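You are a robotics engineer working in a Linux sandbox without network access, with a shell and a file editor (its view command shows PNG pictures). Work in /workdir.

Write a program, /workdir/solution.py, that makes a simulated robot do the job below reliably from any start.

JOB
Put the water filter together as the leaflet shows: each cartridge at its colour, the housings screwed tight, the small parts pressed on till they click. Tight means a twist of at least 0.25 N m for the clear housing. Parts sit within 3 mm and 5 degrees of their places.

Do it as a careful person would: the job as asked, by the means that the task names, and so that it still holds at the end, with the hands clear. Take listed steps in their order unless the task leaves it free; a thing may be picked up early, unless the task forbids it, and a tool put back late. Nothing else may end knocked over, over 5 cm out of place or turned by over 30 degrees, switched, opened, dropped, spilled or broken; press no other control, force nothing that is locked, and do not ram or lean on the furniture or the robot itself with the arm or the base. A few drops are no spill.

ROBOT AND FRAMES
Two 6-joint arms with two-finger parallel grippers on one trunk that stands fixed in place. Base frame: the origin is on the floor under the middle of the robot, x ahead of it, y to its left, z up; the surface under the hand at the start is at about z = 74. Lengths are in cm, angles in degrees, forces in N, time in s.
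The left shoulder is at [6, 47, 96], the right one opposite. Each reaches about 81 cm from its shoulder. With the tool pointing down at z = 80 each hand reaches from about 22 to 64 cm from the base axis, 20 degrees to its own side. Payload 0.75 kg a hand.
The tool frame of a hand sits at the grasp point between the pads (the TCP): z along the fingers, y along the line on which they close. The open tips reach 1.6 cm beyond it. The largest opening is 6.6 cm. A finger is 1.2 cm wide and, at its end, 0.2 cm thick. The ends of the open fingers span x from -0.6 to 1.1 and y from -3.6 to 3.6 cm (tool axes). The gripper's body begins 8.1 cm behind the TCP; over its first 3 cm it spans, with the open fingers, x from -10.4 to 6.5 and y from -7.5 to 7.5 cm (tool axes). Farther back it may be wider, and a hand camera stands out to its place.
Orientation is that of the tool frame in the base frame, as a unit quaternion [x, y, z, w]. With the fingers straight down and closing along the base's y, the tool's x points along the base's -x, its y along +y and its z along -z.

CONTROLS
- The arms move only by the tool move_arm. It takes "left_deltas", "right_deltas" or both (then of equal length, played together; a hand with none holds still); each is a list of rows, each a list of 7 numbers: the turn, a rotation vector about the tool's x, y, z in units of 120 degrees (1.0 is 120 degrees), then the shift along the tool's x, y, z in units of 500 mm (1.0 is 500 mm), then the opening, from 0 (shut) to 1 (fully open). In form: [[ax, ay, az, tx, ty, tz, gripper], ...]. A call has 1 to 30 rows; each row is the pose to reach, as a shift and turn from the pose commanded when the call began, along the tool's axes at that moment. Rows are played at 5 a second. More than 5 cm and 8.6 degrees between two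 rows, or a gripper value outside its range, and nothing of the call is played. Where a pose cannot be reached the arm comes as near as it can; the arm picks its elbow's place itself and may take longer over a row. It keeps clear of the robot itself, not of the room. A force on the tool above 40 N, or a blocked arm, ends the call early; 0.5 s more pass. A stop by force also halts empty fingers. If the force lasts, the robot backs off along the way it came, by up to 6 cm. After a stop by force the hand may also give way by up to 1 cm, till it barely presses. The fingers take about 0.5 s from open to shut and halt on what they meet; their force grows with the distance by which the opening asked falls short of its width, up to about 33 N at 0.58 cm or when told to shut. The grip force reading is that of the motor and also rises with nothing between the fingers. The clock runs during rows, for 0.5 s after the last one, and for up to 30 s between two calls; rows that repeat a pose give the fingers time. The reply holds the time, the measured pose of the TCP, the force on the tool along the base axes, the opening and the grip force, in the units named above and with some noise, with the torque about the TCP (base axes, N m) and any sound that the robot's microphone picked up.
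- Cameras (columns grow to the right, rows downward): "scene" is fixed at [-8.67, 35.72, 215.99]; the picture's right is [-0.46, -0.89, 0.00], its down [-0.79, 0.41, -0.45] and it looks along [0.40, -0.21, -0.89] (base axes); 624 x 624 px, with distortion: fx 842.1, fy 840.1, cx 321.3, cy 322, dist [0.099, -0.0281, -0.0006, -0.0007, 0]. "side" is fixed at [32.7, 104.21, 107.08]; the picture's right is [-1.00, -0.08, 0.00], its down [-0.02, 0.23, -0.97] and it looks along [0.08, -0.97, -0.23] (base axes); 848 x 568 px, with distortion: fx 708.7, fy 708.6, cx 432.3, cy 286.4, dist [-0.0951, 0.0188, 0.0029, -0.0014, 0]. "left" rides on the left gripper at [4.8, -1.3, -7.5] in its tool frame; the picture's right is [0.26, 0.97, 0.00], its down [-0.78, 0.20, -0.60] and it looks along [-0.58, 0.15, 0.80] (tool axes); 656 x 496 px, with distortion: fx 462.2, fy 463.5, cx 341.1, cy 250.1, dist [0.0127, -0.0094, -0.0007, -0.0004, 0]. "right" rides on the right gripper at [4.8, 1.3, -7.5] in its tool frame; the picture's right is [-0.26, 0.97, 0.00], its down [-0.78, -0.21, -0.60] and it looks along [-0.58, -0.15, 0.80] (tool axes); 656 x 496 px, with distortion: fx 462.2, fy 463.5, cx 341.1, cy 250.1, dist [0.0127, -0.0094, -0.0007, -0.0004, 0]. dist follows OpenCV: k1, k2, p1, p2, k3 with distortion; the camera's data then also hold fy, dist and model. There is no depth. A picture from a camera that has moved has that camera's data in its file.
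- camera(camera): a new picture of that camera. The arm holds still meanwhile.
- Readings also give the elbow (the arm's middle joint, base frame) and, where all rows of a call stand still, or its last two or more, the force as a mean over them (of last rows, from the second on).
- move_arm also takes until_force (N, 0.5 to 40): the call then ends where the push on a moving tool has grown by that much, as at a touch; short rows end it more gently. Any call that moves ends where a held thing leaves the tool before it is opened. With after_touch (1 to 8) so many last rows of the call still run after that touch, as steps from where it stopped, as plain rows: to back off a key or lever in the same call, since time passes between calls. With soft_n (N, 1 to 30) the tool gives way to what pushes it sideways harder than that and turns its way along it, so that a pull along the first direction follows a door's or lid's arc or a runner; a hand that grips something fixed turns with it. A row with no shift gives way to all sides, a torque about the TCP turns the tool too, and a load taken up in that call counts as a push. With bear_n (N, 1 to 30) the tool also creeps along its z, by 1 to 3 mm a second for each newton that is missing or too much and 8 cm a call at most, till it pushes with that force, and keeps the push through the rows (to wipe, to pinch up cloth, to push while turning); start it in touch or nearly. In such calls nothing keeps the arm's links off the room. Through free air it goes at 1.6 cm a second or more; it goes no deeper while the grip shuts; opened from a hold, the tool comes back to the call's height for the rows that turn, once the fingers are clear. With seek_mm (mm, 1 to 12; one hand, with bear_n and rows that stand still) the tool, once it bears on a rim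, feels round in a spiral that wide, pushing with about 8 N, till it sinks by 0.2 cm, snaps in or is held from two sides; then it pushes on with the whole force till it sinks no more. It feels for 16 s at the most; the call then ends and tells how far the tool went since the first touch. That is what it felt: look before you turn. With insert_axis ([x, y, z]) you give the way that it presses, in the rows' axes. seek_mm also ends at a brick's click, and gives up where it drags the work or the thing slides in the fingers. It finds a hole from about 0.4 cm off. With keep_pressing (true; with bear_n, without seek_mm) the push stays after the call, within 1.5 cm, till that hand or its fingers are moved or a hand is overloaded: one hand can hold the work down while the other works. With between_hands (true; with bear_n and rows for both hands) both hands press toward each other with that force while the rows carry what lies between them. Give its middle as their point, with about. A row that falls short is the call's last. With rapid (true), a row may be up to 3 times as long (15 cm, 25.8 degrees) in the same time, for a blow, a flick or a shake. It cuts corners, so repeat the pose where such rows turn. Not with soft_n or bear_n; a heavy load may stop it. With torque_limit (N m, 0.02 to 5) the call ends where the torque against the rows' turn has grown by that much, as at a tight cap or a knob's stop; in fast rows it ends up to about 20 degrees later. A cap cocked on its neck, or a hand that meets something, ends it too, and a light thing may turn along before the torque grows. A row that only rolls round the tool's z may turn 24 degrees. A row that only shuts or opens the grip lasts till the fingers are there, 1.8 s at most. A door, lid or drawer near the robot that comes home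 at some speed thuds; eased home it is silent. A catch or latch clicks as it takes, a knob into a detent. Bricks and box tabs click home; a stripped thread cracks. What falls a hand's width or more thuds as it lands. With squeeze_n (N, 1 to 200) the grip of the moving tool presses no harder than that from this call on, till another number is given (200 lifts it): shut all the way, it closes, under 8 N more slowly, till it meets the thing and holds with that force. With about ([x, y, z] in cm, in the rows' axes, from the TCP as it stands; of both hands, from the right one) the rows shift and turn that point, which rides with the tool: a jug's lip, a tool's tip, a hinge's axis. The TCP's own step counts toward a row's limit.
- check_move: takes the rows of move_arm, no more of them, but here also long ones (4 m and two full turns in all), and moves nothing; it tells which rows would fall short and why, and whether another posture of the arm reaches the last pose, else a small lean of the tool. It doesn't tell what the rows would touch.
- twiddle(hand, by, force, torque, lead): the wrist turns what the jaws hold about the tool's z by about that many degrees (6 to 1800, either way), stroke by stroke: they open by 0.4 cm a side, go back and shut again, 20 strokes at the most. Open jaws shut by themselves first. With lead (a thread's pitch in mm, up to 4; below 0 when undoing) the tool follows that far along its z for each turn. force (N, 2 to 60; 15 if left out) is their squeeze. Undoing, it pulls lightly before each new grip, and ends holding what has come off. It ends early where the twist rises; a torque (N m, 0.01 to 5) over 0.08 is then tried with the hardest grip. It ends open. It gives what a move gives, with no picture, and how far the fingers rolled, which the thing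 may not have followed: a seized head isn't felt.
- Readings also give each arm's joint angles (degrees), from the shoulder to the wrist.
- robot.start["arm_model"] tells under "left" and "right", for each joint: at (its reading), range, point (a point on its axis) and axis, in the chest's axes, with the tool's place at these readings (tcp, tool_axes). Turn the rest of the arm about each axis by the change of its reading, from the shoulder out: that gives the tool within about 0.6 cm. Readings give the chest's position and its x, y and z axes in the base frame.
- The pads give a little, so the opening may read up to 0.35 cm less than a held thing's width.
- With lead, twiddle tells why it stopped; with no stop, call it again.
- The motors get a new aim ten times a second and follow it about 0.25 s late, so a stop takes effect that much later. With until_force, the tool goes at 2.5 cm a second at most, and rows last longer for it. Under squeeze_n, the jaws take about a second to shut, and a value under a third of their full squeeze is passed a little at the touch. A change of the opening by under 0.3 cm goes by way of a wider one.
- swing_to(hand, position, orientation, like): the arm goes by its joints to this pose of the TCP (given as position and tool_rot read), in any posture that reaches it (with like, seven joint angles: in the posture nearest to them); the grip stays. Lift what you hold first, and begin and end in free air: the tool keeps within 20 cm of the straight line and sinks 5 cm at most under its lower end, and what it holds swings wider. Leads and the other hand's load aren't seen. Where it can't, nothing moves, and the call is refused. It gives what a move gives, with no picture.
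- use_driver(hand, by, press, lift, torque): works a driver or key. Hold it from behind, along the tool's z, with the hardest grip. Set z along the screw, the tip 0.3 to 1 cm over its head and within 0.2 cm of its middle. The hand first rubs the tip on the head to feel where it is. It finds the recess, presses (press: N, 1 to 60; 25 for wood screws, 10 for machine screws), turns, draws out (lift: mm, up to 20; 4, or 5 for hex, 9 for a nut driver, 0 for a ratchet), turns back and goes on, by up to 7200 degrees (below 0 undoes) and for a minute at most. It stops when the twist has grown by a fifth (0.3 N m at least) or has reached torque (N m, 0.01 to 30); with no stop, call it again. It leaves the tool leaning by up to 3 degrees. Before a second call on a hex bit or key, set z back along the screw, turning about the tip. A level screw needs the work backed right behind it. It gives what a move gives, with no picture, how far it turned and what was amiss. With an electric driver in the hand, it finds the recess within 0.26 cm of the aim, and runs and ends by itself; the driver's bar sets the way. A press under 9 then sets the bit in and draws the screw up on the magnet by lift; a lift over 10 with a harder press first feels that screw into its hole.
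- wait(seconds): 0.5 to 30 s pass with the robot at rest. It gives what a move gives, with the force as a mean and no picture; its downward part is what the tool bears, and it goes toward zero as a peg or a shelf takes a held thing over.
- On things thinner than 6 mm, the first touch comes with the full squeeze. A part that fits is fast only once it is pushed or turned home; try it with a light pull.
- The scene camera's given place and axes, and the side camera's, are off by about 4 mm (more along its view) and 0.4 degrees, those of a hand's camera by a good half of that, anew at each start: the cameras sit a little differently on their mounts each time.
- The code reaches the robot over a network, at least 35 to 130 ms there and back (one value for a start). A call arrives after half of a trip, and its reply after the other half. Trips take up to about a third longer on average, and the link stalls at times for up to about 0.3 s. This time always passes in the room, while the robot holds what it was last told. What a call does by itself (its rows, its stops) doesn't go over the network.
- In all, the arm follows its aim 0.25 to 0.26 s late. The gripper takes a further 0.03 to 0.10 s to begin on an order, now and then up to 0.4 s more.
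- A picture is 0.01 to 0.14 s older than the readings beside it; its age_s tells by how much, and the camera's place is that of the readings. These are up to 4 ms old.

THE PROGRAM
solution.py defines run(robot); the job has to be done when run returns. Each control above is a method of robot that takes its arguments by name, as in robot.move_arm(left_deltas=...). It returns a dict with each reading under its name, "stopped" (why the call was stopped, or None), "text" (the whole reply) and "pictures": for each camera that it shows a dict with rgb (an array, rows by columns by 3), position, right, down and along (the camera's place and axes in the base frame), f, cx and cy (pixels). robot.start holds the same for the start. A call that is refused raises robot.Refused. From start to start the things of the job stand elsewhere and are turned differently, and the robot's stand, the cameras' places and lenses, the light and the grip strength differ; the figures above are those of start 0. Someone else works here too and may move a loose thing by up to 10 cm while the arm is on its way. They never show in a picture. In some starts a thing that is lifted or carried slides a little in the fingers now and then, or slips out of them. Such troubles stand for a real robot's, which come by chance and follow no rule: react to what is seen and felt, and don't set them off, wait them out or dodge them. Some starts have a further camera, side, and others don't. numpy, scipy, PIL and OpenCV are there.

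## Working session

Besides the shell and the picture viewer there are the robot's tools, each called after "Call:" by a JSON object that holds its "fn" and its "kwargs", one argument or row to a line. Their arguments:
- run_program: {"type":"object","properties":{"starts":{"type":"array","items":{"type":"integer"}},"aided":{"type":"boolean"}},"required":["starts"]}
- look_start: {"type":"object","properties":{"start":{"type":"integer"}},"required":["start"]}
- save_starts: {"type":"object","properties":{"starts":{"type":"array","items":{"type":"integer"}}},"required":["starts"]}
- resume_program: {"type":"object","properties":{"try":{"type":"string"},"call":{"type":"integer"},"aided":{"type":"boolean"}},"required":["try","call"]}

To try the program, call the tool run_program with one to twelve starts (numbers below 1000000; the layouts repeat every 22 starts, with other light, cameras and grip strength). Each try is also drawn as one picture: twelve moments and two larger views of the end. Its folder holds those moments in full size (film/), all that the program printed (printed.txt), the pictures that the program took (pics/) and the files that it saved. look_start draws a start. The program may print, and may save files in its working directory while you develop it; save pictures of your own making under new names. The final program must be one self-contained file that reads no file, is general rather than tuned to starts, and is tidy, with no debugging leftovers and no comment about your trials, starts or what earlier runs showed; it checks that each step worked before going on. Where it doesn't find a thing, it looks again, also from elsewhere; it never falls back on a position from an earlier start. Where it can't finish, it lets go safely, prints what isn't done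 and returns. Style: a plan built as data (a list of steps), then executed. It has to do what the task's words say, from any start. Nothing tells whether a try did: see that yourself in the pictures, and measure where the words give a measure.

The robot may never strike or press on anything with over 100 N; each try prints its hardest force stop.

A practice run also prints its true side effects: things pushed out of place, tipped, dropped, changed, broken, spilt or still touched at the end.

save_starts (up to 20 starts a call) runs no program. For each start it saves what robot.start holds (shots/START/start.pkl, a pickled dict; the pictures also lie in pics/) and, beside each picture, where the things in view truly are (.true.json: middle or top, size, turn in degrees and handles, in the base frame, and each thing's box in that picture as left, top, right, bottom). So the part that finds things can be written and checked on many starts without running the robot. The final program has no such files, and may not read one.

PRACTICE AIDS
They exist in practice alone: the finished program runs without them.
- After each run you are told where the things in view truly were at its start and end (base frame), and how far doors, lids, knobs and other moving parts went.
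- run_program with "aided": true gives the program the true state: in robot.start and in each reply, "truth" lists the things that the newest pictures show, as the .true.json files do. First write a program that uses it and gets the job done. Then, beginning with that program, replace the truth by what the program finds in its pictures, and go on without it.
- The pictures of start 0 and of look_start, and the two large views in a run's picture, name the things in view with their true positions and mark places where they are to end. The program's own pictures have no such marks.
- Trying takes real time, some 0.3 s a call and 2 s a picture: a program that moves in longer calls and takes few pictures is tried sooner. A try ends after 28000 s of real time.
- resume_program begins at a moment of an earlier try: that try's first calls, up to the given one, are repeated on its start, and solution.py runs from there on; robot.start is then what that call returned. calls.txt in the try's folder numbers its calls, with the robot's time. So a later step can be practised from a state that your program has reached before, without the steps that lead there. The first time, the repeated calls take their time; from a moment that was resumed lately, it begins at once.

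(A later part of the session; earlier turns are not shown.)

```bash
cd /workdir; cat src/c_view.py src/d_calib.py
```

```text
# ---------------------------------------------------------------- pictures

class View:
    """A picture, its lens and the pose of its camera."""

    def __init__(self, picture):
        self.rgb = picture["rgb"]
        self.focal = np.array([picture["f"], picture.get("fy", picture["f"])])
        self.centre = np.array([picture["cx"], picture["cy"]])
        self.dist = np.array(picture.get("dist", np.zeros(5)), float)
        self.p = np.array(picture["position"], float)
        u, _, vt = np.linalg.svd(np.array([picture["right"], picture["down"], picture["along"]]).T)
        self.R = u @ vt
        self.size = np.array(self.rgb.shape[1::-1])
        self.clear = np.ones(self.rgb.shape[:2], np.float32)  # 0 where the fingers hide the room
        self.white = np.full(3, np.percentile(self.rgb, 97))

    def project(self, points):
        c = (np.asarray(points) - self.p) @ self.R
        xy = np.clip(c[..., :2] / np.maximum(c[..., 2:], 0.05), -1.6, 1.6)
        x, y, r = xy[..., 0], xy[..., 1], (xy ** 2).sum(-1)
        k1, k2, p1, p2, _ = self.dist
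        s = 1 + k1 * r + k2 * r * r
        bent = np.stack([x * s + 2 * p1 * x * y + p2 * (r + 2 * x * x),
                         y * s + p1 * (r + 2 * y * y) + 2 * p2 * x * y], -1)
        return bent * self.focal + self.centre

    def slopes(self, pixels):
        K = np.array([[self.focal[0], 0, self.centre[0]], [0, self.focal[1], self.centre[1]], [0, 0, 1]])
        return cv2.undistortPoints(np.asarray(pixels, float).reshape(-1, 1, 2), K, self.dist).reshape(-1, 2)

    def rays(self, pixels):
        xy = self.slopes(pixels)
        d = np.c_[xy, np.ones(len(xy))] @ self.R.T
        return d / norm(d)[:, None]

    def at_height(self, pixels, z):
        d = self.rays(pixels)
        return self.p + d * ((z - self.p[2]) / d[:, 2])[:, None]

    def sample(self, image, pixels):
        """The image's values at these pixels; zero outside it."""
        flat = np.asarray(pixels, np.float32).reshape(-1, 2)
        padded = np.resize(flat, (len(flat) // 500 + 1, 500, 2))
        values = cv2.remap(image, padded, None, cv2.INTER_LINEAR)
        return values.reshape(-1, *image.shape[2:])[:len(flat)].reshape(*pixels.shape[:-1], *image.shape[2:])

    def tones(self):
        """The picture with the white of the filter's base as 1."""
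        return cv2.GaussianBlur((self.rgb / self.white).astype(np.float32), (0, 0), 0.7)

    def hues(self):
        """For each pixel the logarithms of red to green, of blue to green and of the brightness."""
        r, g, b = np.log(self.tones + 0.02).transpose(2, 0, 1)
        return np.dstack([r - g, b - g, np.maximum(np.maximum(r, g), b)])

    def grain(self):
        """For each pixel how clear an edge runs through it, as a vector at twice the angle of its normal."""
        gx, gy = (cv2.Sobel(self.tones, cv2.CV_32F, k, 1 - k, scale=1 / 8) for k in (1, 0))
        xx, xy, yy = (gx * gx).sum(2), (gx * gy).sum(2), (gy * gy).sum(2)
        return np.dstack([xx - yy, 2 * xy]) * (self.clear / (xx + yy + 0.015 ** 2))[..., None]

    def likeness(self, colour, pixels=None):
        """How much like a colour (its hues from and to) the pixels are, from 0 to 1."""
        hues = self.hues if pixels is None else self.sample(self.hues, pixels)
        beyond = np.maximum(np.maximum(colour[0] - hues, hues - colour[1]), 0) / [0.05, 0.06, 0.2]
        return np.exp(-0.5 * (beyond ** 2).sum(-1)).astype(np.float32)

    def normals(self, points, tangents):
        """Pixels of points on edges, and the directions across those edges."""
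        pixels = self.project(points)
        t = self.project(points + 0.01 * tangents) - pixels
        return pixels, t[:, ::-1] * [1, -1] / (norm(t)[:, None] + 1e-9)

    def edges(self, pixels, across, reach, image=None, masked=True):
        """How far along `across` the best edge lies from each pixel, and how clear it is (0 to 1)."""
        steps = np.arange(-reach - 1.5, reach + 1.6, 0.5)
        spots = pixels[:, None] + across[:, None] * steps[:, None]
        profile = self.sample(self.tones if image is None else image, spots)
        change = norm(profile[:, 4:] - profile[:, :-4])
        peak = (change[:, 1:-1] >= change[:, :-2]) & (change[:, 1:-1] > change[:, 2:])
        worth = peak * np.sqrt(change[:, 1:-1]) * np.exp(-0.7 * (steps[3:-3] / reach) ** 2)
        rows, best = np.arange(len(pixels)), worth.argmax(1)
        a, b, c = (change[rows, best + k] for k in range(3))
        found = steps[3:-3][best] + 0.25 * (a - c) / np.minimum(a - 2 * b + c, -1e-6) * peak[rows, best]
        seen = self.sample(self.clear if masked else np.ones_like(self.clear), spots).min(1) > 0.99
        return found, peak[rows, best] * seen * np.clip(b / 0.08 - 0.25, 0, 1)


def refine(misses, weights, x, home, spread, scale, rounds=3):
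    """Robust least squares: the misses are in pixels; x stays within about `spread` of `home`."""
    for _ in range(rounds):
        r = misses(x)
        J = np.array([(misses(x + 1e-3 * e) - r) / 1e-3 for e in np.eye(len(x))]).T
        w = weights / (1 + (r / scale) ** 2) ** 2
        information = J.T @ (J * w[:, None]) + np.diag(1 / spread ** 2)
        x = x - np.linalg.solve(information, J.T @ (w * r) + (x - home) / spread ** 2)
    return x, information


# ---------------------------------------------------------------- hand cameras and calibration

# Cuts through a finger in the tool frame: z, from x, to x, and its inner and outer face beyond half the opening.
FINGER = np.array([[1.64, -0.19, 0.79, 0.0, 0.27], [-2.0, -1.44, 1.56, 0.34, 1.73],
                   [-3.6, -2.0, 2.1, 0.45, 2.4], [-4.8, -2.4, 2.8, 0.45, 2.9], [-8.1, -2.4, 2.8, 0.45, 3.0]])


def finger_corners(opening, side):
    """Corners of one finger in the tool frame, indexed by cut, edge (-x, +x) and face (inner, outer)."""
    return np.array([[[(x, side * (opening / 2 + y), cut[0]) for y in cut[3:]] for x in cut[1:3]] for cut in FINGER])


def moved_by(pose, x):
    """A pose shifted by x[:3] and turned by x[3:], both along its parent's axes."""
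    return pose[0] + x[:3], rot_vec(x[3:6]) @ pose[1]


class HandCamera:
    """The camera on one gripper: where it is said to sit in the tool frame, and where it truly does."""

    def __init__(self, arm):
        self.arm = arm
        self.said = self.mount = self.white = None

    def snap(self):
        view = View(self.arm.robot.camera(camera=self.arm.hand)["pictures"][self.arm.hand])
        view.opening, view.q, view.as_read = self.arm.opening, self.arm.q, (view.p, view.R)
        return view

    def look(self):
        view = self.snap()
        self.read_joints(view)
        self.place(view)
        return view

    def read_joints(self, view):
        """The joint readings at the moment of the picture."""
        R = view.as_read[1] @ self.said[1].T
        q = inverse(self.arm.hand, view.as_read[0] - R @ self.said[0], R)
        if q is not None and np.abs(q - view.q).max() < 3:
            view.q = q

    def place(self, view):
        """Gives the view its true pose and masks the fingers."""
        p, R = view.tool = forward(self.arm.hand, view.q + self.arm.offset)
        view.p, view.R, view.white = p + R @ self.mount[0], R @ self.mount[1], self.white
        hidden = np.zeros(view.clear.shape, np.uint8)
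        for side in (-1, 1):
            for front, back in itertools.pairwise(finger_corners(view.opening, side)):
                pixels = view.project(p + np.linspace(front, back, 5).reshape(-1, 3) @ R.T)
                cv2.fillConvexPoly(hidden, cv2.convexHull(pixels.round().astype(np.int32)), 1)
        view.clear = 1 - cv2.dilate(hidden, np.ones((7, 7), np.uint8)).astype(np.float32)

    def find_fingers(self, views):
        """Finds the mount from the outline of the open fingers, which stands still while the room changes."""
        tools = [forward(self.arm.hand, view.q) for view in views]
        self.said = (np.mean([R.T @ (v.as_read[0] - p) for v, (p, R) in zip(views, tools)], 0),
                     Rotation.from_matrix([R.T @ v.as_read[1] for v, (_, R) in zip(views, tools)]).mean().as_matrix())
        view = copy.copy(views[0])
        self.white = view.white
        image = (np.mean([v.rgb for v in views], 0) / view.white).astype(np.float32)
        points, tangents = [], []
        for side in (-1, 1):
            c = finger_corners(view.opening, side)
            for a, b, low, high in ((c[0, 0, 0], c[0, 1, 0], 0.2, 0.8), (c[0, 0, 0], c[1, 0, 0], 0.06, 0.9),
                                    (c[0, 1, 1], c[1, 1, 1], 0.08, 0.7)):
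                points += [a + (b - a) * t for t in np.linspace(low, high, 12)]
                tangents += [b - a] * 12
        points, tangents, x = np.array(points), np.array(tangents), np.zeros(6)

        def pixels_at(x):
            view.p, view.R = moved_by(self.said, x)
            return view.project(points)

        for reach in (30, 16, 8, 4, 2):
            pixels_at(x)
            pixels, across = view.normals(points, tangents)
            found, weights = view.edges(pixels, across, reach, cv2.GaussianBlur(image, (0, 0), 1) * 0.5, False)
            x, information = refine(lambda x: ((pixels_at(x) - pixels) * across).sum(1) - found, weights * 0.5,
                                    x, np.zeros(6), np.repeat([0.2, 0.25], 3), reach / 2)
        self.mount = moved_by(self.said, x)
        self.debug = (found, weights, x, pixels, across)
        return information


def track_features(views):
    """Spots seen in several views: for each sighting its view, its spot and its ray's slopes."""
    sift, slopes, looks = cv2.SIFT_create(1200, contrastThreshold=0.02), [], []
    for view in views:
        grey = cv2.cvtColor(view.rgb, cv2.COLOR_RGB2GRAY)
        grey = np.clip(grey * (230 / np.percentile(grey, 98)), 0, 255).astype(np.uint8)
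        spots, look = sift.detectAndCompute(grey, cv2.erode(view.clear, np.ones((15, 15))).astype(np.uint8))
        slopes.append(view.slopes([s.pt for s in spots]) if spots else np.zeros((0, 2)))
        looks.append(np.sqrt(look / look.sum(1, keepdims=True)) if spots else np.zeros((0, 128)))
    first = np.r_[0, np.cumsum([len(s) for s in slopes])]
    links = []
    for i, j in itertools.combinations([k for k, s in enumerate(slopes) if len(s) > 20], 2):
        gap = 2 - 2 * looks[i] @ looks[j].T
        nearest = np.partition(gap, 1, axis=1)
        a = np.flatnonzero(nearest[:, 0] < 0.55 * nearest[:, 1])
        b = gap[a].argmin(1)
        if len(a) >= 20:
            agree = cv2.findEssentialMat(slopes[i][a], slopes[j][b], np.eye(3), cv2.RANSAC, 0.999, 0.002)[1]
            links += list(np.c_[first[i] + a, first[j] + b][agree.ravel() > 0])
    graph = coo_matrix((np.ones(len(links)), np.array(links).T), shape=(first[-1],) * 2)
    spot = connected_components(graph, directed=False)[1]
    seen_by = np.repeat(np.arange(len(views)), np.diff(first))
    count = np.bincount(spot)
    keep = ((count >= 3) & (count == np.bincount(np.unique(np.c_[spot, seen_by], axis=0)[:, 0])))[spot]
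    return seen_by[keep], np.unique(spot[keep], return_inverse=True)[1], np.vstack(slopes)[keep]


def sum_by(index, values):
    total = np.zeros((index.max() + 1, *values.shape[1:]))
    np.add.at(total, index, values)
    return total


def calibrate(cameras, tours):
    """Finds the joints' zero errors and the cameras' mounts with which all views agree; gives the miss in pixels."""
    prior = block_diag(*[block_diag(np.diag(1 / np.array([1, 1, 1, 4, 4, 4]) ** 2.0), camera.find_fingers(tour))
                         for camera, tour in zip(cameras, tours)])
    for camera, tour in zip(cameras, tours):
        for view in tour:
            camera.read_joints(view)
            camera.place(view)
    views = [view for tour in tours for view in tour]
    seen_by, spot, slopes = track_features(views)

    def poses(x):
        found = []
        for camera, tour, y in zip(cameras, tours, x.reshape(-1, 12)):
            at, turned = moved_by(camera.mount, y[6:])
            found += [(p + R @ at, R @ turned) for p, R in (forward(camera.arm.hand, v.q + y[:6]) for v in tour)]
        return (np.array(part)[seen_by] for part in zip(*found))

    x = np.zeros(len(prior))
    p, R = poses(x)
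    d = np.einsum("nij,nj->ni", R, np.c_[slopes, np.ones(len(slopes))])
    away = np.eye(3) - d[:, :, None] * d[:, None] / (d ** 2).sum(1)[:, None, None]
    points = np.linalg.solve(sum_by(spot, away) + 1e-4 * np.eye(3), sum_by(spot, away @ p[..., None]))[..., 0]
    for round_ in range(12):
        p, R = poses(x)
        c = np.einsum("nji,nj->ni", R, points[spot] - p)
        depth = np.maximum(c[:, 2:], 5)
        r = (c[:, :2] / depth - slopes) * 460
        w = 0.3 * (c[:, 2] > 8) / np.sqrt(1 + (norm(r) / max(0.7, 30 * 0.5 ** round_)) ** 2)
        D = np.concatenate([np.eye(2) / depth[..., None], -(c[:, :2] / depth ** 2)[..., None]], 2)
        D *= 460 * w[:, None, None]
        Jp = D @ R.transpose(0, 2, 1)
        Jx = D @ np.stack([np.einsum("nji,nj->ni", R2, points[spot] - p2) - c
                           for p2, R2 in (poses(x + 1e-3 * e) for e in np.eye(len(x)))], -1) / 1e-3
        JpT, rw = Jp.transpose(0, 2, 1), (r * w[:, None])[..., None]
        own = np.linalg.inv(sum_by(spot, JpT @ Jp) + 1e-3 * np.eye(3))
        mixed, pull = sum_by(spot, JpT @ Jx), sum_by(spot, JpT @ rw)
        S = np.einsum("nab,nac->bc", Jx, Jx) - np.einsum("nab,nac->bc", mixed, own @ mixed) + prior
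        g = np.einsum("nab,nac->b", Jx, rw) - np.einsum("nab,nac->b", mixed, own @ pull) + prior @ x
        step = -np.linalg.solve(S, g)
        x, points = x + step, points - (own @ (pull + (mixed @ step)[..., None]))[..., 0]
    for camera, tour, y in zip(cameras, tours, x.reshape(-1, 12)):
        camera.arm.offset, camera.mount = y[:6], moved_by(camera.mount, y[6:])
        camera.dbg2 = (y, points, np.bincount(seen_by), np.sqrt(np.diag(np.linalg.inv(S))))
        for view in tour:
            camera.place(view)
    return np.median(norm(r))
```

```bash
cd /workdir; cat src/e_shape.py src/f_parts.py src/g_find.py
```

```text
# ---------------------------------------------------------------- shapes in pictures
# A shape is a list of tubes, a row each: one end (3), the other end (3), outer radius, inner radius,
# whether its ends show as edges, and whether it hides what is behind it.

def upright(low, high, outer, inner=0.0, at=(0.0, 0.0), ends=True, opaque=True):
    return [*at, low, *at, high, outer, inner, ends, opaque]


def placed(tubes, pose):
    p, R = pose
    return np.c_[p + tubes[:, :3] @ R.T, p + tubes[:, 3:6] @ R.T, tubes[:, 6:]]


def within(frame, pose):
    """A pose given in a frame, in that frame's parent."""
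    return frame[0] + frame[1] @ pose[0], frame[1] @ pose[1]


def relative(frame, pose):
    return frame[1].T @ (pose[0] - frame[0]), frame[1].T @ pose[1]


def unit(v):
    return v / (norm(v)[..., None] + 1e-12)


def circle(axis, count):
    """Unit vectors round an axis."""
    first = unit(np.cross(axis, [0.21, 0.97, 0.11]))
    a = np.linspace(0, 2 * np.pi, count, endpoint=False)[:, None]
    return np.cos(a) * first + np.sin(a) * np.cross(axis, first)


def grid(*ranges):
    """All combinations of values about zero, for ranges given as (half their width, step)."""
    marks = [np.arange(-int(half / step + 1e-6), int(half / step + 1e-6) + 1) * step for half, step in ranges]
    return np.stack(np.meshgrid(*marks, indexing="ij"), -1).reshape(-1, len(ranges))


def hidden(points, eye, tubes, skin=0.02):
    """Which points lie behind or in a tube as seen from the eye."""
    tubes = tubes[tubes[:, 9] > 0]
    axis, length = unit(tubes[:, 3:6] - tubes[:, :3]), norm(tubes[:, 3:6] - tubes[:, :3])
    start, way = points[:, None] - tubes[:, :3], (eye - points)[:, None]
    s_along, w_along = (start * axis).sum(-1), (way * axis).sum(-1) + 1e-9
    start, way = start - s_along[..., None] * axis, way - w_along[..., None] * axis
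    ends = np.array([skin - s_along, length - skin - s_along]) / w_along
    speed = (way ** 2).sum(-1) + 1e-9
    nearest = -(start * way).sum(-1) / speed
    gap = ((start + nearest[..., None] * way) ** 2).sum(-1)
    outer, inner = (np.sqrt(np.maximum(r ** 2 - gap, 0) / speed)
                    for r in (tubes[:, 6] - skin, (tubes[:, 7] + skin) * (tubes[:, 7] > 0)))
    enter = np.maximum(np.maximum(ends.min(0), nearest - outer), 0)
    leave = np.minimum(np.minimum(ends.max(0), nearest + outer), 1)
    return ((leave > enter) & ((enter < nearest - inner) | (leave > nearest + inner))).any(1)


def visible(view, points, tubes):
    seen = ((points - view.p) @ view.R[:, 2] > 2) & (view.sample(view.clear, view.project(points)) > 0.99)
    seen[seen] = ~hidden(points[seen], view.p, tubes)
    return seen


def outline(view, tubes, others, spacing=7):
    """Points on the edges of tubes that the view can see, and the edges' directions there."""
    points, tangents = [np.zeros((0, 3))], [np.zeros((0, 3))]
    for tube in tubes:
        a, b, outer, inner = tube[:3], tube[3:6], tube[6], tube[7]
        axis, to_eye = unit(b - a), view.p - (a + b) / 2
        per_cm = view.focal[0] / norm(to_eye) / spacing
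        for radius in (outer, inner)[:int(tube[8]) * (1 + (inner > 0))]:
            round_ = circle(axis, int(np.clip(6.3 * radius * per_cm, 10, 48)))
            points += [a + radius * round_, b + radius * round_]
            tangents += [np.cross(axis, round_)] * 2
        flat = to_eye - axis * (to_eye @ axis)
        if norm(flat) > outer * 1.05:
            lean = outer / norm(flat)
            count = int(np.clip(norm(b - a) * per_cm, 1, 16))
            spine = a + (b - a) * (np.arange(count)[:, None] + 0.5) / count
            for side in (-1, 1):
                points.append(spine + outer * (lean * unit(flat) + side * np.sqrt(1 - lean ** 2)
                                               * np.cross(axis, unit(flat))))
                tangents.append(np.tile(axis, (count, 1)))
    points, tangents = np.vstack(points), np.vstack(tangents)
    seen = visible(view, points, np.vstack([tubes, others]))
    return points[seen], tangents[seen]


def skin(tubes, inset=0.0):
    """Points spread over the outside of tubes, or that far inside them."""
    points = []
    for tube in tubes:
        a, b, outer, inner = tube[:3], tube[3:6], tube[6], tube[7]
        round_ = circle(unit(b - a), int(np.clip(6 * outer, 5, 14)))
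        count = int(np.ceil(norm(b - a) / 1.5))
        radius = max(outer - inset, (outer + inner) / 2)
        points += [a + (b - a) * (k + 0.5) / count + radius * round_ for k in range(count)]
        points += [end + (outer + inner) / 2 * round_[::2] for end in (a, b)]
    return np.vstack(points)


def edge_scores(view, tubes, others, shifts, blur):
    """How well the edges of the tubes lie on edges of the picture, for each of many shifts."""
    points, tangents = outline(view, tubes, others, 2.5 * blur)
    if len(points) < 5:
        return np.zeros(len(shifts))
    across = view.normals(points, tangents)[1]
    doubled = np.c_[across[:, 0] ** 2 - across[:, 1] ** 2, 2 * across[:, 0] * across[:, 1]]
    every = len(points) // 120 + 1
    pixels = view.project(points[::every] + shifts[:, None])
    low = np.clip(pixels.min((0, 1)).astype(int) - 12, 0, view.size - 2)
    high = np.clip(pixels.max((0, 1)).astype(int) + 12, low + 2, view.size)
    grain = cv2.GaussianBlur(view.grain[low[1]:high[1], low[0]:high[0]], (0, 0), blur)
    return (view.sample(grain, pixels - low) * doubled[::every]).sum((1, 2)) / (pixels.shape[1] + 4)


def colour_scores(view, tubes, others, shifts, colour):
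    """How much of the tubes has their colour in the picture, for each of many shifts; 0.5 where none shows."""
    points = skin(tubes, 0.2)
    points = points[visible(view, points, others)]
    points = points[::len(points) // 30 + 1]
    if len(points) < 3:
        return np.full(len(shifts), 0.5)
    return view.likeness(colour, view.project(points + shifts[:, None])).mean(1)


def fit_shape(tubes, pose, views, others, spread, reaches=(5, 3, 2), frames=None):
    """Adjusts a shape's pose to the edges in the views; also tells which share of its edge points fits.
    With frames, the pose is in a frame that stood elsewhere in each view, such as a tool's."""
    x, spread = np.zeros(6), np.array(spread, float)
    frames = frames or [(np.zeros(3), np.eye(3))] * len(views)
    for reach in reaches:
        marks = []
        for view, frame in zip(views, frames):
            p, R = within(frame, moved_by(pose, x))
            points, tangents = outline(view, placed(tubes, (p, R)), others)
            if len(points):
                pixels, across = view.normals(points, tangents)
                found, weights = view.edges(pixels, across, reach)
                marks.append((view, frame, (points - p) @ R, pixels + across * found[:, None], across, weights))
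        if not marks:
            return pose, 0.0

        def misses(x):
            return np.concatenate([((view.project(p + points @ R.T) - pixels) * across).sum(1)
                                   for view, frame, points, pixels, across, _ in marks
                                   for p, R in [within(frame, moved_by(pose, x))]])

        weights = np.concatenate([mark[-1] for mark in marks])
        x, _ = refine(misses, weights * 0.3, x, np.zeros(6), spread, reach * 0.6)
    return moved_by(pose, x), float((weights * (np.abs(misses(x)) < 1.2)).sum() / (len(weights) + 12))


# ---------------------------------------------------------------- the filter
# A part's origin is the middle of its underside; the base's is the middle of its top, with x along it.

BASE_SIZE = np.array([35.0, 14.0, 3.6])
SOCKETS = [(-12.0, 2.5), (-3.5, 2.5), (5.0, 2.5)]
POSTS = {"elbow": (-15.0, -4.6), "drain cap": (0.8, -4.8), "spout": (13.5, 3.0), "knob": (13.5, -4.0)}
BASE_SHAPE = np.array(
    [upright(0, 1.37, 2.35, 2.0, at) for at in SOCKETS]
    + [upright(0.2, 1.5, 0.48, 0, at, ends=False) for at in SOCKETS]
    + [upright(0, 1.1, radius, 0, at) for at, radius in zip(POSTS.values(), (0.46, 0.39, 0.57, 0.33))])
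SWAN_NECK = ([(0, 0, 3.0)] + [(3 - 3 * np.cos(a), 0, 12.1 + 3 * np.sin(a)) for a in np.linspace(0, np.pi, 7)]
             + [(6, 0, 11)])
SHAPES = {name: np.array(tubes, float) for name, tubes in {
    "seal": [upright(0, 0.38, 2.93, 2.42)],
    "cartridge": [upright(0, 7.8, 1.95, 0.66)],
    "end cap": [upright(0, 0.85, 0.55), upright(0.85, 1.15, 1.7), upright(1.15, 2.28, 0.87)],
    "housing": [upright(0, 1.5, 2.87, 2.4), upright(1.5, 9.7, 2.78, ends=False, opaque=False),
                upright(1.5, 9.3, 2.42, opaque=False)],
    "drain cap": [upright(0, 1.98, 0.97), upright(1.98, 2.16, 0.78)],
    "elbow": [upright(0, 2.79, 1.17), upright(2.79, 3.08, 0.9), [1.1, 0, 2.19, 2.4, 0, 2.19, 0.43, 0, 1, 1]],
    "spout": [upright(0, 2.85, 1.75)] + [[*a, *b, 0.42, 0, 0, 1] for a, b in itertools.pairwise(SWAN_NECK)],
    "knob": [upright(0, 2.15, 1.46), upright(2.15, 2.47, 1.15)]}.items()}
NOTHING = np.zeros((0, 10))
RACK_HEIGHT = 1.6

# Colours as ranges of View.hues.
COLOURS = {name: np.array(hues).T for name, hues in {
    "red": [(0.55, 1.4), (-0.45, 0.0), (-1.8, 0.3)],
    "orange": [(0.42, 0.8), (-0.8, -0.36), (-1.4, 0.3)],
    "yellow": [(0.1, 0.45), (-1.8, -0.7), (-1.2, 0.3)],
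    "green": [(-0.9, -0.35), (-0.7, -0.2), (-1.7, 0.2)],
    "blue": [(-1.0, -0.28), (0.38, 1.1), (-1.7, 0.3)],
    "clear": [(-0.4, -0.04), (-0.08, 0.4), (-1.5, -0.3)],
    "black": [(-0.1, 0.12), (-0.16, 0.14), (-2.8, -1.0)],
    "white": [(-0.04, 0.09), (-0.14, 0.06), (-0.7, 0.3)],
    "chrome": [(-0.1, 0.3), (-0.45, 0.12), (-2.5, 0.5)],
    "wood": [(0.15, 0.27), (-0.42, -0.24), (-0.55, 0.1)],
    "brown": [(0.14, 0.36), (-0.45, -0.15), (-2.0, -0.7)]}.items()}
WOOD = np.array([0.83, 0.685, 0.515])  # the table against the white of the base
PARTS = ([("seal", "red")] * 3 + [("cartridge", colour) for colour in ("orange", "black", "white")]
         + [("housing", "clear")] * 3 + [("end cap", "blue")] * 3
         + [("drain cap", "yellow"), ("elbow", "green"), ("knob", "black"), ("spout", "chrome")])
POINTED = ("elbow", "spout")


class Part:
    def __init__(self, kind, colour):
        self.kind, self.colour, self.shape = kind, colour, SHAPES[kind]
        self.name = f"{colour} {kind}"
        self.pose = None  # in the room while it is loose and known
        self.seat = None  # on the base once it is fitted


def resting(shape, R, at, floor):
    """The pose in which a shape with this turn rests on a floor, its middle over a spot."""
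    tubes = placed(shape, (np.zeros(3), R))
    slope = norm(unit(tubes[:, 3:6] - tubes[:, :3])[:, :2])
    lowest = (np.minimum(tubes[:, 2], tubes[:, 5]) - tubes[:, 6] * slope).min()
    return np.r_[np.asarray(at)[:2] - middle(shape, (np.zeros(3), R))[:2], floor - lowest], R


def middle(shape, pose):
    return pose[0] + pose[1][:, 2] * shape[:, 5].max() / 2


# ---------------------------------------------------------------- finding things

WORK_AREA = np.array([[21.0, -56.0], [84.0, 66.0]])


def table_spots(step, area=WORK_AREA, z=TABLE):
    return np.c_[area.mean(0) + grid(*[(half, step) for half in (area[1] - area[0]) / 2]).reshape(-1, 2)] @ np.eye(2, 3) + UP * z


def white_of(views):
    """The colour in which these views show white, going by the table's wood."""
    spots, colours = table_spots(1.0, np.array([[24.0, -35.0], [55.0, 45.0]])), []
    for view in views:
        colours.append(view.sample(view.rgb, view.project(spots[visible(view, spots, NOTHING)])))
    colours = np.vstack(colours).astype(float) + 1
    warmth = np.log(colours[:, 0] / colours[:, 2])
    warm = colours[warmth > np.percentile(warmth, 35)]
    return np.median(warm[warm[:, 0] > 0.75 * np.percentile(warm[:, 0], 70)], 0) / WOOD


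def find_base(view):
    """The rough pose of the white base in a view from above, for either way round."""
    step, best = 0.5, (-np.inf,)
    spots = table_spots(step, np.array([[25.0, -50.0], [95.0, 50.0]]), TABLE + BASE_SIZE[2])
    white = view.likeness(COLOURS["white"], view.project(spots)).reshape(-1, int(100 / step) + 1)
    offsets = grid((22, step), (22, step))
    for yaw in range(0, 180, 3):
        beyond = (np.abs(offsets @ rot_z(yaw)[:2, :2]) - BASE_SIZE[:2] / 2).max(1)
        inside, round_ = beyond < 0, (beyond > 1.2) & (beyond < 3.5)
        kernel = (inside / inside.sum() - round_ / round_.sum()).reshape(int(44 / step) + 1, -1)
        score = cv2.filter2D(white, -1, kernel.astype(np.float32), borderType=cv2.BORDER_CONSTANT)
        best = max(best, (score.max(), yaw, score.argmax()))
    return [(spots[best[2]], rot_z(best[1] + turn)) for turn in (0, 180)]


def fit_base(guesses, views, others, wide):
    """The base's pose near one of the guesses that suits the views best, and how well it does."""
    found = []
    for (p, R), turn in itertools.product(guesses, np.arange(-2, 3) * wide):
        pose, shifts = (p, rot_z(turn) @ R), grid((wide, wide / 7), (wide, wide / 7), (0, 1))
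        scores = sum(edge_scores(view, placed(BASE_SHAPE, pose), others, shifts,
                                 max(0.8, wide / 7 * view.focal[0] / norm(view.p - p) / 2)) for view in views)
        found.append((scores.max(), p + shifts[scores.argmax()], pose[1]))
    found.sort(key=lambda item: -item[0])
    return max((fit_shape(BASE_SHAPE, item[1:], views, others, [0.3, 0.3, 0.3, 0.002, 0.002, 1.0], (8, 5, 3, 2))
                for item in found[:2]), key=lambda fit: fit[1])


def stances(kind, toppled):
    """The turns in which a part can rest on the table: standing, or else toppled."""
    if not toppled:
        return [rot_z(yaw) for yaw in (range(0, 360, 15) if kind in POINTED else [0])]
    if kind == "spout":
        return [rot_z(yaw) @ rot_y(94) @ rot_z(roll) for yaw in range(0, 360, 10) for roll in (-90, 90)]
    pitches = {"seal": (), "end cap": (34, 126)}.get(kind, (90,))
    rolls = (-100, 180, 100) if kind == "elbow" else (0,)
    turns = [rot_z(yaw) @ rot_y(pitch) @ rot_z(roll)
             for pitch in pitches for yaw in range(0, 360, 15) for roll in rolls]
    return turns + [R @ rot_y(180) for R in stances(kind, False) if kind not in ("seal", "cartridge")]


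def part_scores(part, pose, views, others, shifts, step):
    """How well the part explains the views for each of many shifts that lie `step` apart."""
    tubes, total = placed(part.shape, pose), 0
    for view in views:
        blur = np.clip(0.45 * step * view.focal[0] / norm(view.p - pose[0]), 0.8, 6)
        edges = edge_scores(view, tubes, others, shifts, blur) * max(1, blur / 2) ** 0.7
        total += (np.maximum(edges, 0) + 0.1) * colour_scores(view, tubes, others, shifts, COLOURS[part.colour])
    return total / len(views)


def sightings(part, view, others, spots, toppled=False):
    """Poses near the spots in which the part may rest, going by a view from above; the best come first."""
    floors = (TABLE + RACK_HEIGHT,) if part.kind == "seal" and not toppled else (TABLE,)
    turns = stances(part.kind, toppled) or [np.eye(3)]
    mark = resting(part.shape, turns[0], (0, 0), floors[0])
    mark = mark[0] + mark[1] @ [part.shape[0, 7] + 0.25, 0, part.shape[0, 5] * 0.9]
    near = cv2.dilate(view.likeness(COLOURS[part.colour]) * view.clear, np.ones((5, 5)))
    spots = spots[view.sample(near, view.project(spots * [1, 1, 0] + mark)) > 0.5]
    tiles, found = np.unique(spots[:, :2] // 14, axis=0, return_inverse=True)[1], []
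    for tile in np.unique(tiles):
        here = spots[tiles == tile]
        centre = here.mean(0)
        poses = [resting(part.shape, R, centre, floors[0]) for R in turns]
        scores = np.array([part_scores(part, pose, [view], others, here - centre, 0.35) for pose in poses])
        best, turn = scores.max(0), scores.argmax(0)
        while best.max() > 0.12:
            k = best.argmax()
            found.append((best[k], (poses[turn[k]][0] + here[k] - centre, turns[turn[k]])))
            best[norm(here - here[k]) < 3] = 0
    return sorted(found, key=lambda item: -item[0])
```

```bash
cd /workdir; for f in hook all exp geomfit sh fd lay; do echo "=== $f"; cat dev/$f.py; done; echo; cat solution.py
```

```text
=== hook
# development only: logs every call of the robot
import pickle,time,glob,io,os,numpy as np
_f=open('log.txt','w'); T0=time.time()
np.set_printoptions(precision=2,suppress=True,linewidth=220)
def say(*a): print(*a,file=_f,flush=True)
class Spy:
    def __init__(s,r): s._r=r; s.start=r.start; s.Refused=r.Refused; s.n=0; s.t=r.start.get('time_s',0); s.last=r.start; s.truth=r.start.get('truth'); s.out=open('calls.pkl','wb'); s.keep('start',{},r.start)
    def keep(s,name,kw,o):
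        pickle.dump((name,kw,{k:({c:{a:b for a,b in d.items() if a!='rgb'} for c,d in v.items()} if k=='pictures' else v) for k,v in o.items()}),s.out); s.out.flush()
    def __getattr__(s,name):
        f=getattr(s._r,name)
        def g(**kw):
            o=f(**kw); s.n+=1; s.keep(name,kw,o); s.t=o.get('time_s',s.t); s.last=o; s.truth=o.get('truth',s.truth)
            extra=[l for l in o['text'].split('\n') if not l.startswith(('left_','right_','chest','time_s','truth')) and 'joints allow' not in l]
            if extra and name!='camera': say(f'   [{s.n} t={s.t}]',' | '.join(extra)[:400])
            return o
        return g
class _P(pickle.Pickler):
    def persistent_id(s,o): return 'robot' if isinstance(o,Spy) else None
def checkpoint(robot,state,name=''):
    with open(f'ck_{robot.n}.pkl','wb') as f: _P(f).dump(state)
    say(f'== checkpoint {robot.n} t={robot.t} real={time.time()-T0:.0f} {name}')
def restore(robot,run,n):
    class U(pickle.Unpickler):
        def persistent_load(s,i): return robot
    robot.n=n
    return U(open(f'/workdir/runs/{run}/ck_{n}.pkl','rb')).load()
=== all
# development only: loads the source parts into this module
import glob as _g, pickle, time, sys, json, types
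for _f in sorted(_g.glob('/workdir/src/*.py')): exec(compile(open(_f).read(),_f,'exec'))
np.set_printoptions(precision=2,suppress=True,linewidth=220)
def tour(run):
    D=pickle.load(open(run+'/D.pkl','rb')); cams=[];tours=[]
    for h in HANDS:
        a=types.SimpleNamespace(hand=h,offset=np.zeros(6)); cams.append(HandCamera(a)); T=[]
        for n,c,q,o in D:
            if n==h: v=View(c); v.opening,v.q,v.as_read=o,q,(v.p,v.R); T.append(v)
        tours.append(T)
    return cams,tours,View(D[0][1]),D[0][3]
RUNS=sorted(_g.glob('/workdir/runs/01[12]_*'))
def caltour(run):
    cams,tours,sc,truth=tour(run)
    for c,T,k in zip(cams,tours,pickle.load(open(run+'/cal.pkl','rb'))):
        c.arm.offset,c.said,c.mount,c.white=k
        for v in T: c.read_joints(v); c.place(v)
    return cams,tours,sc,truth
def bright(v,g=.75): return np.clip((v.rgb/v.white)**g*235,0,255).astype(np.uint8)[...,::-1].copy()
=== exp
from all import *
from hook import *
TOUR=((34,0,98,0),(38,-25,110,15),(50,-20,96,-20),(54,-10,101,5),(56,8,96,25),(50,22,108,-25),(40,25,96,0),(48,4,116,30),(48,0,95,-35))
KIND={'red seal':'seal','sediment cartridge':'cartridge','carbon cartridge':'cartridge','mineral cartridge':'cartridge','blue end cap':'end cap','clear housing':'housing','swan neck spout':'spout','flow knob':'knob','green inlet elbow':'elbow','yellow drain cap':'drain cap'}
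P=lambda *a:np.array(a,float)
class J: pass
def park(h):
    s=-1 if h=='left' else 1
    return shoulder(h)+heading(s*84)*27+UP*5,tool_rot(s*84)
def setup(robot):
    j=J(); j.robot=robot; j.A={h:Arm(robot,h) for h in HANDS}; j.C={h:HandCamera(j.A[h]) for h in HANDS}
    for h,a in j.A.items(): a.swing(*park(h))
    o=robot.camera(camera='scene'); j.truth=o['truth']; j.scene=View(o['pictures']['scene'])
    base=[t for t in o['truth'] if 'base' in t['name']][0]; T=np.array(base['centre'])+[6,0,4]; tours=[]
    for h,a in j.A.items():
        s=1 if h=='left' else -1; tours.append([])
        c=robot.start['pictures'][h]; Rm=Rotation.from_quat(robot.start[h+'_tool_rot']).as_matrix().T@np.array([c['right'],c['down'],c['along']]).T
        for r,da,z,roll in TOUR:
            p=shoulder(h)+heading(bearing(T-shoulder(h))+s*da)*r; p[2]=z
            d=T-p-[0,0,5]; tilt=np.clip(54+np.degrees(np.arctan2(d[2],norm(d[:2])+7)),0,50)
            R=tool_rot(bearing(d)-s*9,tilt); R=R@rot_vec(Rm[:,2]*roll*s); q=a.solve(p,R)
            if q is None: continue
            a.follow(a.arc(a.q,q),rest=1); tours[-1].append(j.C[h].snap())
        a.follow(a.arc(a.q,a.solve(*park(h))))
    pickle.dump([('scene',o['pictures']['scene'],None,o['truth'])]+[(h,dict(rgb=v.rgb,f=v.focal[0],fy=v.focal[1],cx=v.centre[0],cy=v.centre[1],dist=v.dist,position=v.p,right=v.R[:,0],down=v.R[:,1],along=v.R[:,2]),v.q,v.opening) for h,T in zip(HANDS,tours) for v in T],open('D.pkl','wb'))
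    say('cal',calibrate(list(j.C.values()),tours),[a.offset for a in j.A.values()])
    pickle.dump([(c.arm.offset,c.said,c.mount,c.white) for c in j.C.values()],open('cal.pkl','wb'))
    for c in j.C.values(): c.debug=c.dbg2=None
    j.base={}
    for h,T in zip(HANDS,tours):
        j.base[h],a,n=fit_shape(BASE_SHAPE,(np.r_[base['centre'][:2],77.5],rot_z(base['yaw'])),T,NOTHING,[.5,.5,.5,.01,.01,1],(14,10,8,6,4,3,2)); say(h,'base',j.base[h][0],turn_of(j.base[h][1]),a,n,base['centre'],base['yaw'])
    j.off=j.base['left'][0]-np.r_[base['centre'][:2],77.5]
    return j
def go(a,p,R,**k):
    path=a.line(a.pose,(p,R),**k)
    if path is None: raise Trouble(f'no line {p} {inverse(a.hand,p,R)}')
    return a.follow(path,rest=1)
def travel(a,p,R,z=100):
    p0,R0=a.pose
    def high(p,R):
        for back in np.arange(0,20,1.):
            q=a.solve(np.r_[p[:2],max(z,p[2])]-back*unit(np.r_[(p-shoulder(a.hand))[:2],0]),R)
            if q is not None: return q
    if p0[2]<z-2: go(a,*forward(a.hand,high(p0,R0)+a.offset))
    a.follow(a.arc(a.q,high(p,R))); go(a,p,R)
def seat(j,h,uv,z=0): return j.base[h][0]+j.base[h][1]@[*uv,z]
def az(h,p): return bearing(p-shoulder(h))
def tr(j,name): return [t for t in j.truth if name in t['name']]
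def foot(j,t): return np.r_[t['centre'][:2],t['foot_top_z'][0]]+j.off
def report(robot,name):
    o=robot.camera(camera='scene')
    for t in o['truth']:
        if any(n in t['name'] for n in name): say('   truth',t['name'],t['centre'],t['yaw'],t['tilt'],t['foot_top_z'])
from geomfit import draw,sheet
GRASP={'seal':(0.19,(.45,0,1.35)),'cartridge':(6.0,(.3,0,.6)),'end cap':(1.7,(.42,0,1.25)),'housing':(8.0,(.3,0,.6)),'drain cap':(1.3,(.3,0,1.0)),'elbow':(1.8,(.3,0,.9)),'spout':(1.9,(.3,0,.9)),'knob':(1.5,(.3,0,.9))}
NP=[0]
def shot(v,Ts,name=''):
    im=bright(v)
    for T in Ts:
        for p in v.project(outline(v,T,np.vstack(Ts),5)[0]): cv2.circle(im,tuple((p*8).round().astype(int)),6,(255,0,255),-1,cv2.LINE_AA,3)
    NP[0]+=1; cv2.imwrite(f'v{NP[0]:02d}_{name}.png',im[::-1,::-1])
    pickle.dump({k:x for k,x in v.__dict__.items() if k!='tones'},open(f'v{NP[0]:02d}.pkl','wb'))
def pick(j,h,kind,p,azi,tilt,yaw=0,squeeze=200,hg=None):
    a,c=j.A[h],j.C[h]; R=tool_rot(azi,tilt); hh,pad=GRASP[kind]; hh=hg or hh; S=SHAPES[kind]
    tcp=lambda p:p+UP*hh-R@pad
    a.set_grip(6.6); travel(a,tcp(p)+UP*4-R[:,2]*7,R); v1=c.look()
    pose,n,m=fit_shape(S,(p,rot_z(yaw)),[v1],NOTHING,[.5,.5,.1,.01,.01,10],(16,10,6,4,3,2)); say('fit1',pose[0]-p,n,m)
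    go(a,tcp(pose[0])-R[:,2]*(2.5 if kind=='seal' else 4),R); v2=c.look()
    pose,n,m=fit_shape(S,pose,[v1,v2],NOTHING,[.5,.5,.3,.01,.01,10],(10,6,4,3,2)); say('fit2',pose[0]-p,n,m)
    shot(v2,[placed(S,pose)],'pre')
    a.settle(tcp(pose[0])-R[:,2]*(2.5 if kind=='seal' else 4),R)
    go(a,tcp(pose[0]),R,step=.7); say('err',*a.error(tcp(pose[0]),R)); a.settle(tcp(pose[0]),R,.15,.12,2); say('err',*a.error(tcp(pose[0]),R))
    a.set_grip(0,squeeze_n=squeeze); T=a.pose; say('opening',a.opening,a.force,*a.error(tcp(pose[0]),R))
    held=(T[1].T@(pose[0]-T[0])*[1,0,1],T[1].T@pose[1])
    go(a,T[0]+UP*5,R,step=1.5); v=c.look()
    j.pad=P(*pad); j.held,n,m=fit_held(kind,held,j.pad,v,wide=9); j.kind=kind; say('held',j.held[0],j.held[0]-held[0],turn_of(j.held[1]@held[1].T),n,m,a.opening)
    shot(v,[placed(placed(S,j.held),v.tool)],'held')
def tool_for(j,p,azi,tilt,lean=0):
    R=tool_rot(azi,tilt); ax=R@j.held[1][:,2]; c=np.cross(ax,rot_z(azi)@rot_y(lean)@UP); R=rot_vec(np.degrees(np.arcsin(norm(c)))*unit(c))@R
    return p-R@j.held[0],R
def part_at(j,a): p,R=a.pose; return p+R@j.held[0],R@j.held[1]
def relook(j,h,name='hover'):
    a,c=j.A[h],j.C[h]; v=c.look(); S=SHAPES[j.kind]; old=j.held; ob=j.base[h]
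    j.held,n,m=fit_held(j.kind,old,j.pad,v,placed(BASE_SHAPE,ob)); H=placed(placed(S,j.held),v.tool)
    nb,n2,m2=fit_shape(BASE_SHAPE,ob,[v],H,[.2,.2,.02,.01,.01,.2],(8,5,3,2))
    say('relook held',j.held[0]-old[0],turn_of(j.held[1]@old[1].T),round(n),m,'base',nb[0]-ob[0],turn_of(nb[1]@ob[1].T),round(n2),m2)
    shot(v,[H,placed(BASE_SHAPE,j.base[h])],name)
def press(a,p,R,F,rest=2,step=.3,**k):
    path=a.line(a.pose,(p,R),step=step); ld=a.load(-UP*F); aims=[]; last=a.q
    a.way=np.sign(a.load(-UP))*[0,1,1,0,1,0]
    return a.send([a.aim_for(q,a.way)+ld*min(1,(i+1)/3) for i,q in enumerate(path+path[-1:]*rest)],**k)
def rel(j,h,s): p,R=part_at(j,j.A[h]); b=rot_z(-az(h,s)); return b@(p-s),b@R[:,2]*57.3,b@j.A[h].force
def fit_held(kind,held,pad,v,others=NOTHING,wide=24,slide=.45):
    S=SHAPES[kind]; p,R=v.tool; found=[]
    axis=held[1][:,2]; G=grid((slide,.15),(.3,.15)); shifts=G[:,:1]*axis+G[:,1:]*np.cross([0,1,0],axis)
    for a in np.arange(-wide,wide+1,3):
        pose=(pad+rot_y(a)@(held[0]-pad),rot_y(a)@held[1])
        sc=edge_scores(v,placed(placed(S,pose),v.tool),others,shifts@R.T,2.5); k=sc.argmax(); found.append((sc[k],(pose[0]+shifts[k],pose[1])))
    found.sort(key=lambda f:-f[0])
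    fits=[fit_shape(S,f[1],[v],others,[.15,.1,.15,2,2,2],(6,4,3,2),[v.tool]) for f in found[:3]]
    return max(fits,key=lambda f:f[1]/(f[2]+5))
=== geomfit
import sys; sys.path.insert(0,'/workdir/dev')
from all import *
from scipy.optimize import least_squares
NONE=np.zeros((0,10))
def tag(points,tubes):
    a,b=tubes[:,:3],tubes[:,3:6]; ax=unit(b-a); L=norm(b-a); d=points[:,None]-a; t=(d*ax).sum(-1)/L; rad=d-(t*L)[...,None]*ax; r=norm(rad)
    e=np.stack([np.abs(r-tubes[:,6]),np.abs(r-tubes[:,7])],-1)+(np.maximum(t-1,0)+np.maximum(-t,0))[...,None]*L[:,None]
    k,s=np.unravel_index(e.reshape(len(points),-1).argmin(1),e.shape[1:]); i=np.arange(len(points))
    return k,s,t[i,k],unit(rad[i,k])
def geomfit(make,g,cases,spread,reaches=(6,4,3,2,2,2),gs=.3):
    """cases: [pose,views,others]"""
    g=np.array(g,float); n=len(g)
    for reach in reaches:
        T=np.array(make(g)); M=[]
        for ci,(pose,views,others) in enumerate(cases):
            for v in views:
                P,Tn=outline(v,placed(T,pose),others,5)
                if not len(P): continue
                px,ac=v.normals(P,Tn); f,w=v.edges(px,ac,reach); M.append((ci,v,tag((P-pose[0])@pose[1],T),px+ac*f[:,None],ac,w))
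        def res(z):
            T=np.array(make(z[:n])); out=[]; PS=[moved_by(c[0],z[n+6*i:n+6*i+6]) for i,c in enumerate(cases)]
            for ci,v,(k,s,t,rad),px,ac,w in M:
                P=T[k,:3]+(T[k,3:6]-T[k,:3])*t[:,None]+rad*T[k,6+s][:,None]; out.append(((v.project(PS[ci][0]+P@PS[ci][1].T)-px)*ac).sum(1))
            return np.concatenate(out)
        W=np.concatenate([m[-1] for m in M]); z0=np.r_[g,np.zeros(6*len(cases))]
        z,H=refine(res,W*.2,z0,z0,np.r_[np.broadcast_to(gs,n),np.tile(spread,len(cases))],reach*.6,2); g=z[:n]
        for i,c in enumerate(cases): c[0]=moved_by(c[0],z[n+6*i:n+6*i+6])
    r=res(z); K=np.concatenate([m[2][0]*6+m[2][1]*3+np.where(m[2][2]<.01,0,np.where(m[2][2]>.99,2,1)) for m in M])
    q={f'{k//6}{"oi"[k//3%2]}{"bst"[k%3]}':(int((K==k).sum()),round(float((W*(abs(r)<1))[K==k].mean()),2)) for k in np.unique(K)}
    return g,q
def draw(v,T,others=NONE,S=2,size=200,centre=None):
    P,_=outline(v,T,others,4); c=v.project(T[:,:6].reshape(-1,3).mean(0) if centre is None else centre); o=(c-size/2).round()
    im=cv2.warpAffine(bright(v),np.array([[S,0,-o[0]*S],[0,S,-o[1]*S]],float),(int(size*S),)*2,flags=cv2.INTER_CUBIC)
    for p in (v.project(P)-o)*S: cv2.circle(im,tuple((p*8).round().astype(int)),7,(255,0,255),-1,cv2.LINE_AA,3)
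    return im[::-1,::-1] if hasattr(v,'q') else im
def sheet(ims,cols,name='/workdir/pics/s.png'):
    ims=list(ims)
    while len(ims)%cols: ims.append(ims[0]*0)
    cv2.imwrite(name,np.vstack([np.hstack(ims[i:i+cols]) for i in range(0,len(ims),cols)]))
def loadv(run,n):
    v=View.__new__(View); v.__dict__.update(pickle.load(open(f'/workdir/runs/{run}/v{n:02d}.pkl','rb'))); return v
=== sh
import sys,cv2,numpy as np,glob
# usage: sh.py cols scale files...
cols,sc=int(sys.argv[1]),float(sys.argv[2]); ims=[]
for f in sys.argv[3:]:
    im=cv2.resize(cv2.imread(f),(int(656*sc),int(496*sc)),interpolation=cv2.INTER_AREA if sc<1 else cv2.INTER_CUBIC)
    cv2.putText(im,f.split('/')[-1][:-4],(5,15),0,.5,(0,255,255),1); ims.append(im)
while len(ims)%cols: ims.append(ims[0]*0)
cv2.imwrite('/workdir/pics/s.png',np.vstack([np.hstack(ims[i:i+cols]) for i in range(0,len(ims),cols)]))
=== fd
from geomfit import *
NAME={'red seal':('seal','red'),'sediment cartridge':('cartridge','white'),'carbon cartridge':('cartridge','black'),'mineral cartridge':('cartridge','orange'),'blue end cap':('end cap','blue'),'clear housing':('housing','clear'),'swan neck spout':('spout','chrome'),'flow knob':('knob','black'),'green inlet elbow':('elbow','green')}
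def scenes():
    for r in RUNS+['/workdir/runs/013_start4']:
        D=pickle.load(open(r+'/D.pkl','rb')); yield r[-8:],View(D[0][1]),D[0][3]
if __name__=='__main__':
  for name,v,truth in scenes():
    t0=time.time(); v.white=white_of([v]); g=find_base(v); pose,q=fit_base(g,[v],NOTHING,1.8); b=[t for t in truth if 'base' in t['name']][0]
    top=v.sample(v.tones,v.project(pose[0]+grid((15,1),(6,1),(0,1))@pose[1].T))
    print(name,'base',pose[0]-b['centre'],round(wrap(bearing(pose[1][:,0])-b['yaw']),1),round(q,2),np.median(top,0),round(time.time()-t0,1))
    v.p=v.p+(np.r_[b['centre'][:2],77.6]-pose[0])*[1,1,0]
    spots=table_spots(.35); spots=spots[np.minimum(norm((spots-shoulder('left'))[:,:2]),norm((spots-shoulder('right'))[:,:2]))<80]
    spots=spots[(np.abs((spots-pose[0])@pose[1])[:,:2]-BASE_SIZE[:2]/2).max(1)>.5]
    for k in dict.fromkeys(PARTS):
        t0=time.time(); part=Part(*k); S=sightings(part,v,NOTHING,spots); T=[t for t in truth if NAME.get(t['name'])==k]; o=''; last=[]
        for s,p in S[:40]:
            if any(norm(p[0]-l)<3 for l in last): continue
            last.append(p[0])
            d=min([norm(p[0][:2]+(p[1][:2,0]*2.3 if k[0]=='spout' else 0)-t['centre'][:2]) for t in T]+[99])
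            o+=f' {s:.2f}'+(f'(ok{d:.1f})' if d<1.5 else f'@{p[0][0]:.0f},{p[0][1]:.0f}')
            if len(last)>=PARTS.count(k)+2: break
        print('   ',part.name.ljust(17),f'{time.time()-t0:.1f}s',o)
=== lay
import json,glob,sys,pickle,numpy as np
sys.path.insert(0,'/workdir/dev')
from kin import *
def things(s):
    T={}
    for f in glob.glob(f'/workdir/shots/{s}/pics/*.true.json'):
        for t in json.load(open(f))['things']: T[(t['name'],tuple(t['centre']))]=t
    return [T[k] for k in sorted(T)]
SEAT=dict(sed=(-11.7,2.3),car=(-3.1,2.3),min=(5.4,2.3),inl=(-14.6,-5),dra=(1.3,-5),flo=(14,-4.2),spo=(14,3))
def D(p): return np.hypot(p[0]-6,p[1]-47),np.hypot(p[0]-6,p[1]+47)
if __name__=='__main__':
  for s in range(22):
    T=things(s); b=[t for t in T if 'base' in t['name']][0]
    o=f"{s:2d} y{b['yaw']:4.0f} "
    for k,v in SEAT.items():
        p=np.array(b['centre'])+rz(b['yaw'])@[*v,0]; l,r=D(p); o+=f'{k} {l:.0f}/{r:.0f} '
    o+=' | far: '+' '.join(f"{t['name'].split()[-1][:4]} {min(D(t['centre'])):.0f}" for t in T if min(D(t['centre']))>63 and t is not b)
    print(o)
  for s in (0,1,2): 
    a,b=things(s),things(s+22); print([ (x['centre'],y['centre']) for x,y in zip(a,b)][:3], pickle.load(open(f'/workdir/shots/{s+22}/start.pkl','rb'))['pictures']['scene']['position'],pickle.load(open(f'/workdir/shots/{s}/start.pkl','rb'))['pictures']['scene']['position'])

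import sys; sys.path.insert(0,'/workdir/dev')
from exp import *
def run(robot):
    robot=Spy(robot); j=restore(robot,'022_start4',96); h='right'; a=j.A[h]; kind='knob'; tilt=25
    s=lambda z:seat(j,h,POSTS[kind],z); A=az(h,s(0)); R=tool_rot(A-15,tilt)
    tip=lambda z:(s(z)-R@P(.6,0,1.64),R)
    a.set_grip(0); travel(a,*tip(4),z=98); a.settle(*tip(4)); go(a,*tip(2.5),step=.3)
    for F in (3,6,10,15,20,25,30):
        press(a,*tip(2.5),F); p,R2=a.pose; say(F,p+R2@P(.6,0,1.64)-s(0),a.force,[k for k in robot.last if not k.startswith(('left','right','chest'))]); 
        if F in (6,15,30): report(robot,['knob'])
    a.follow([a.q]); go(a,*tip(6)); a.set_grip(6.6)
    go(a,s(1.5)-R@P(.3,0,.9),R,step=.7); a.set_grip(0); p=a.pose[0]
    for z in (.5,1,1.5,2.5): go(a,p+UP*z,R,step=.25); say('pull',z,a.pose[0]-p,a.force)
    report(robot,['knob','base'])
```

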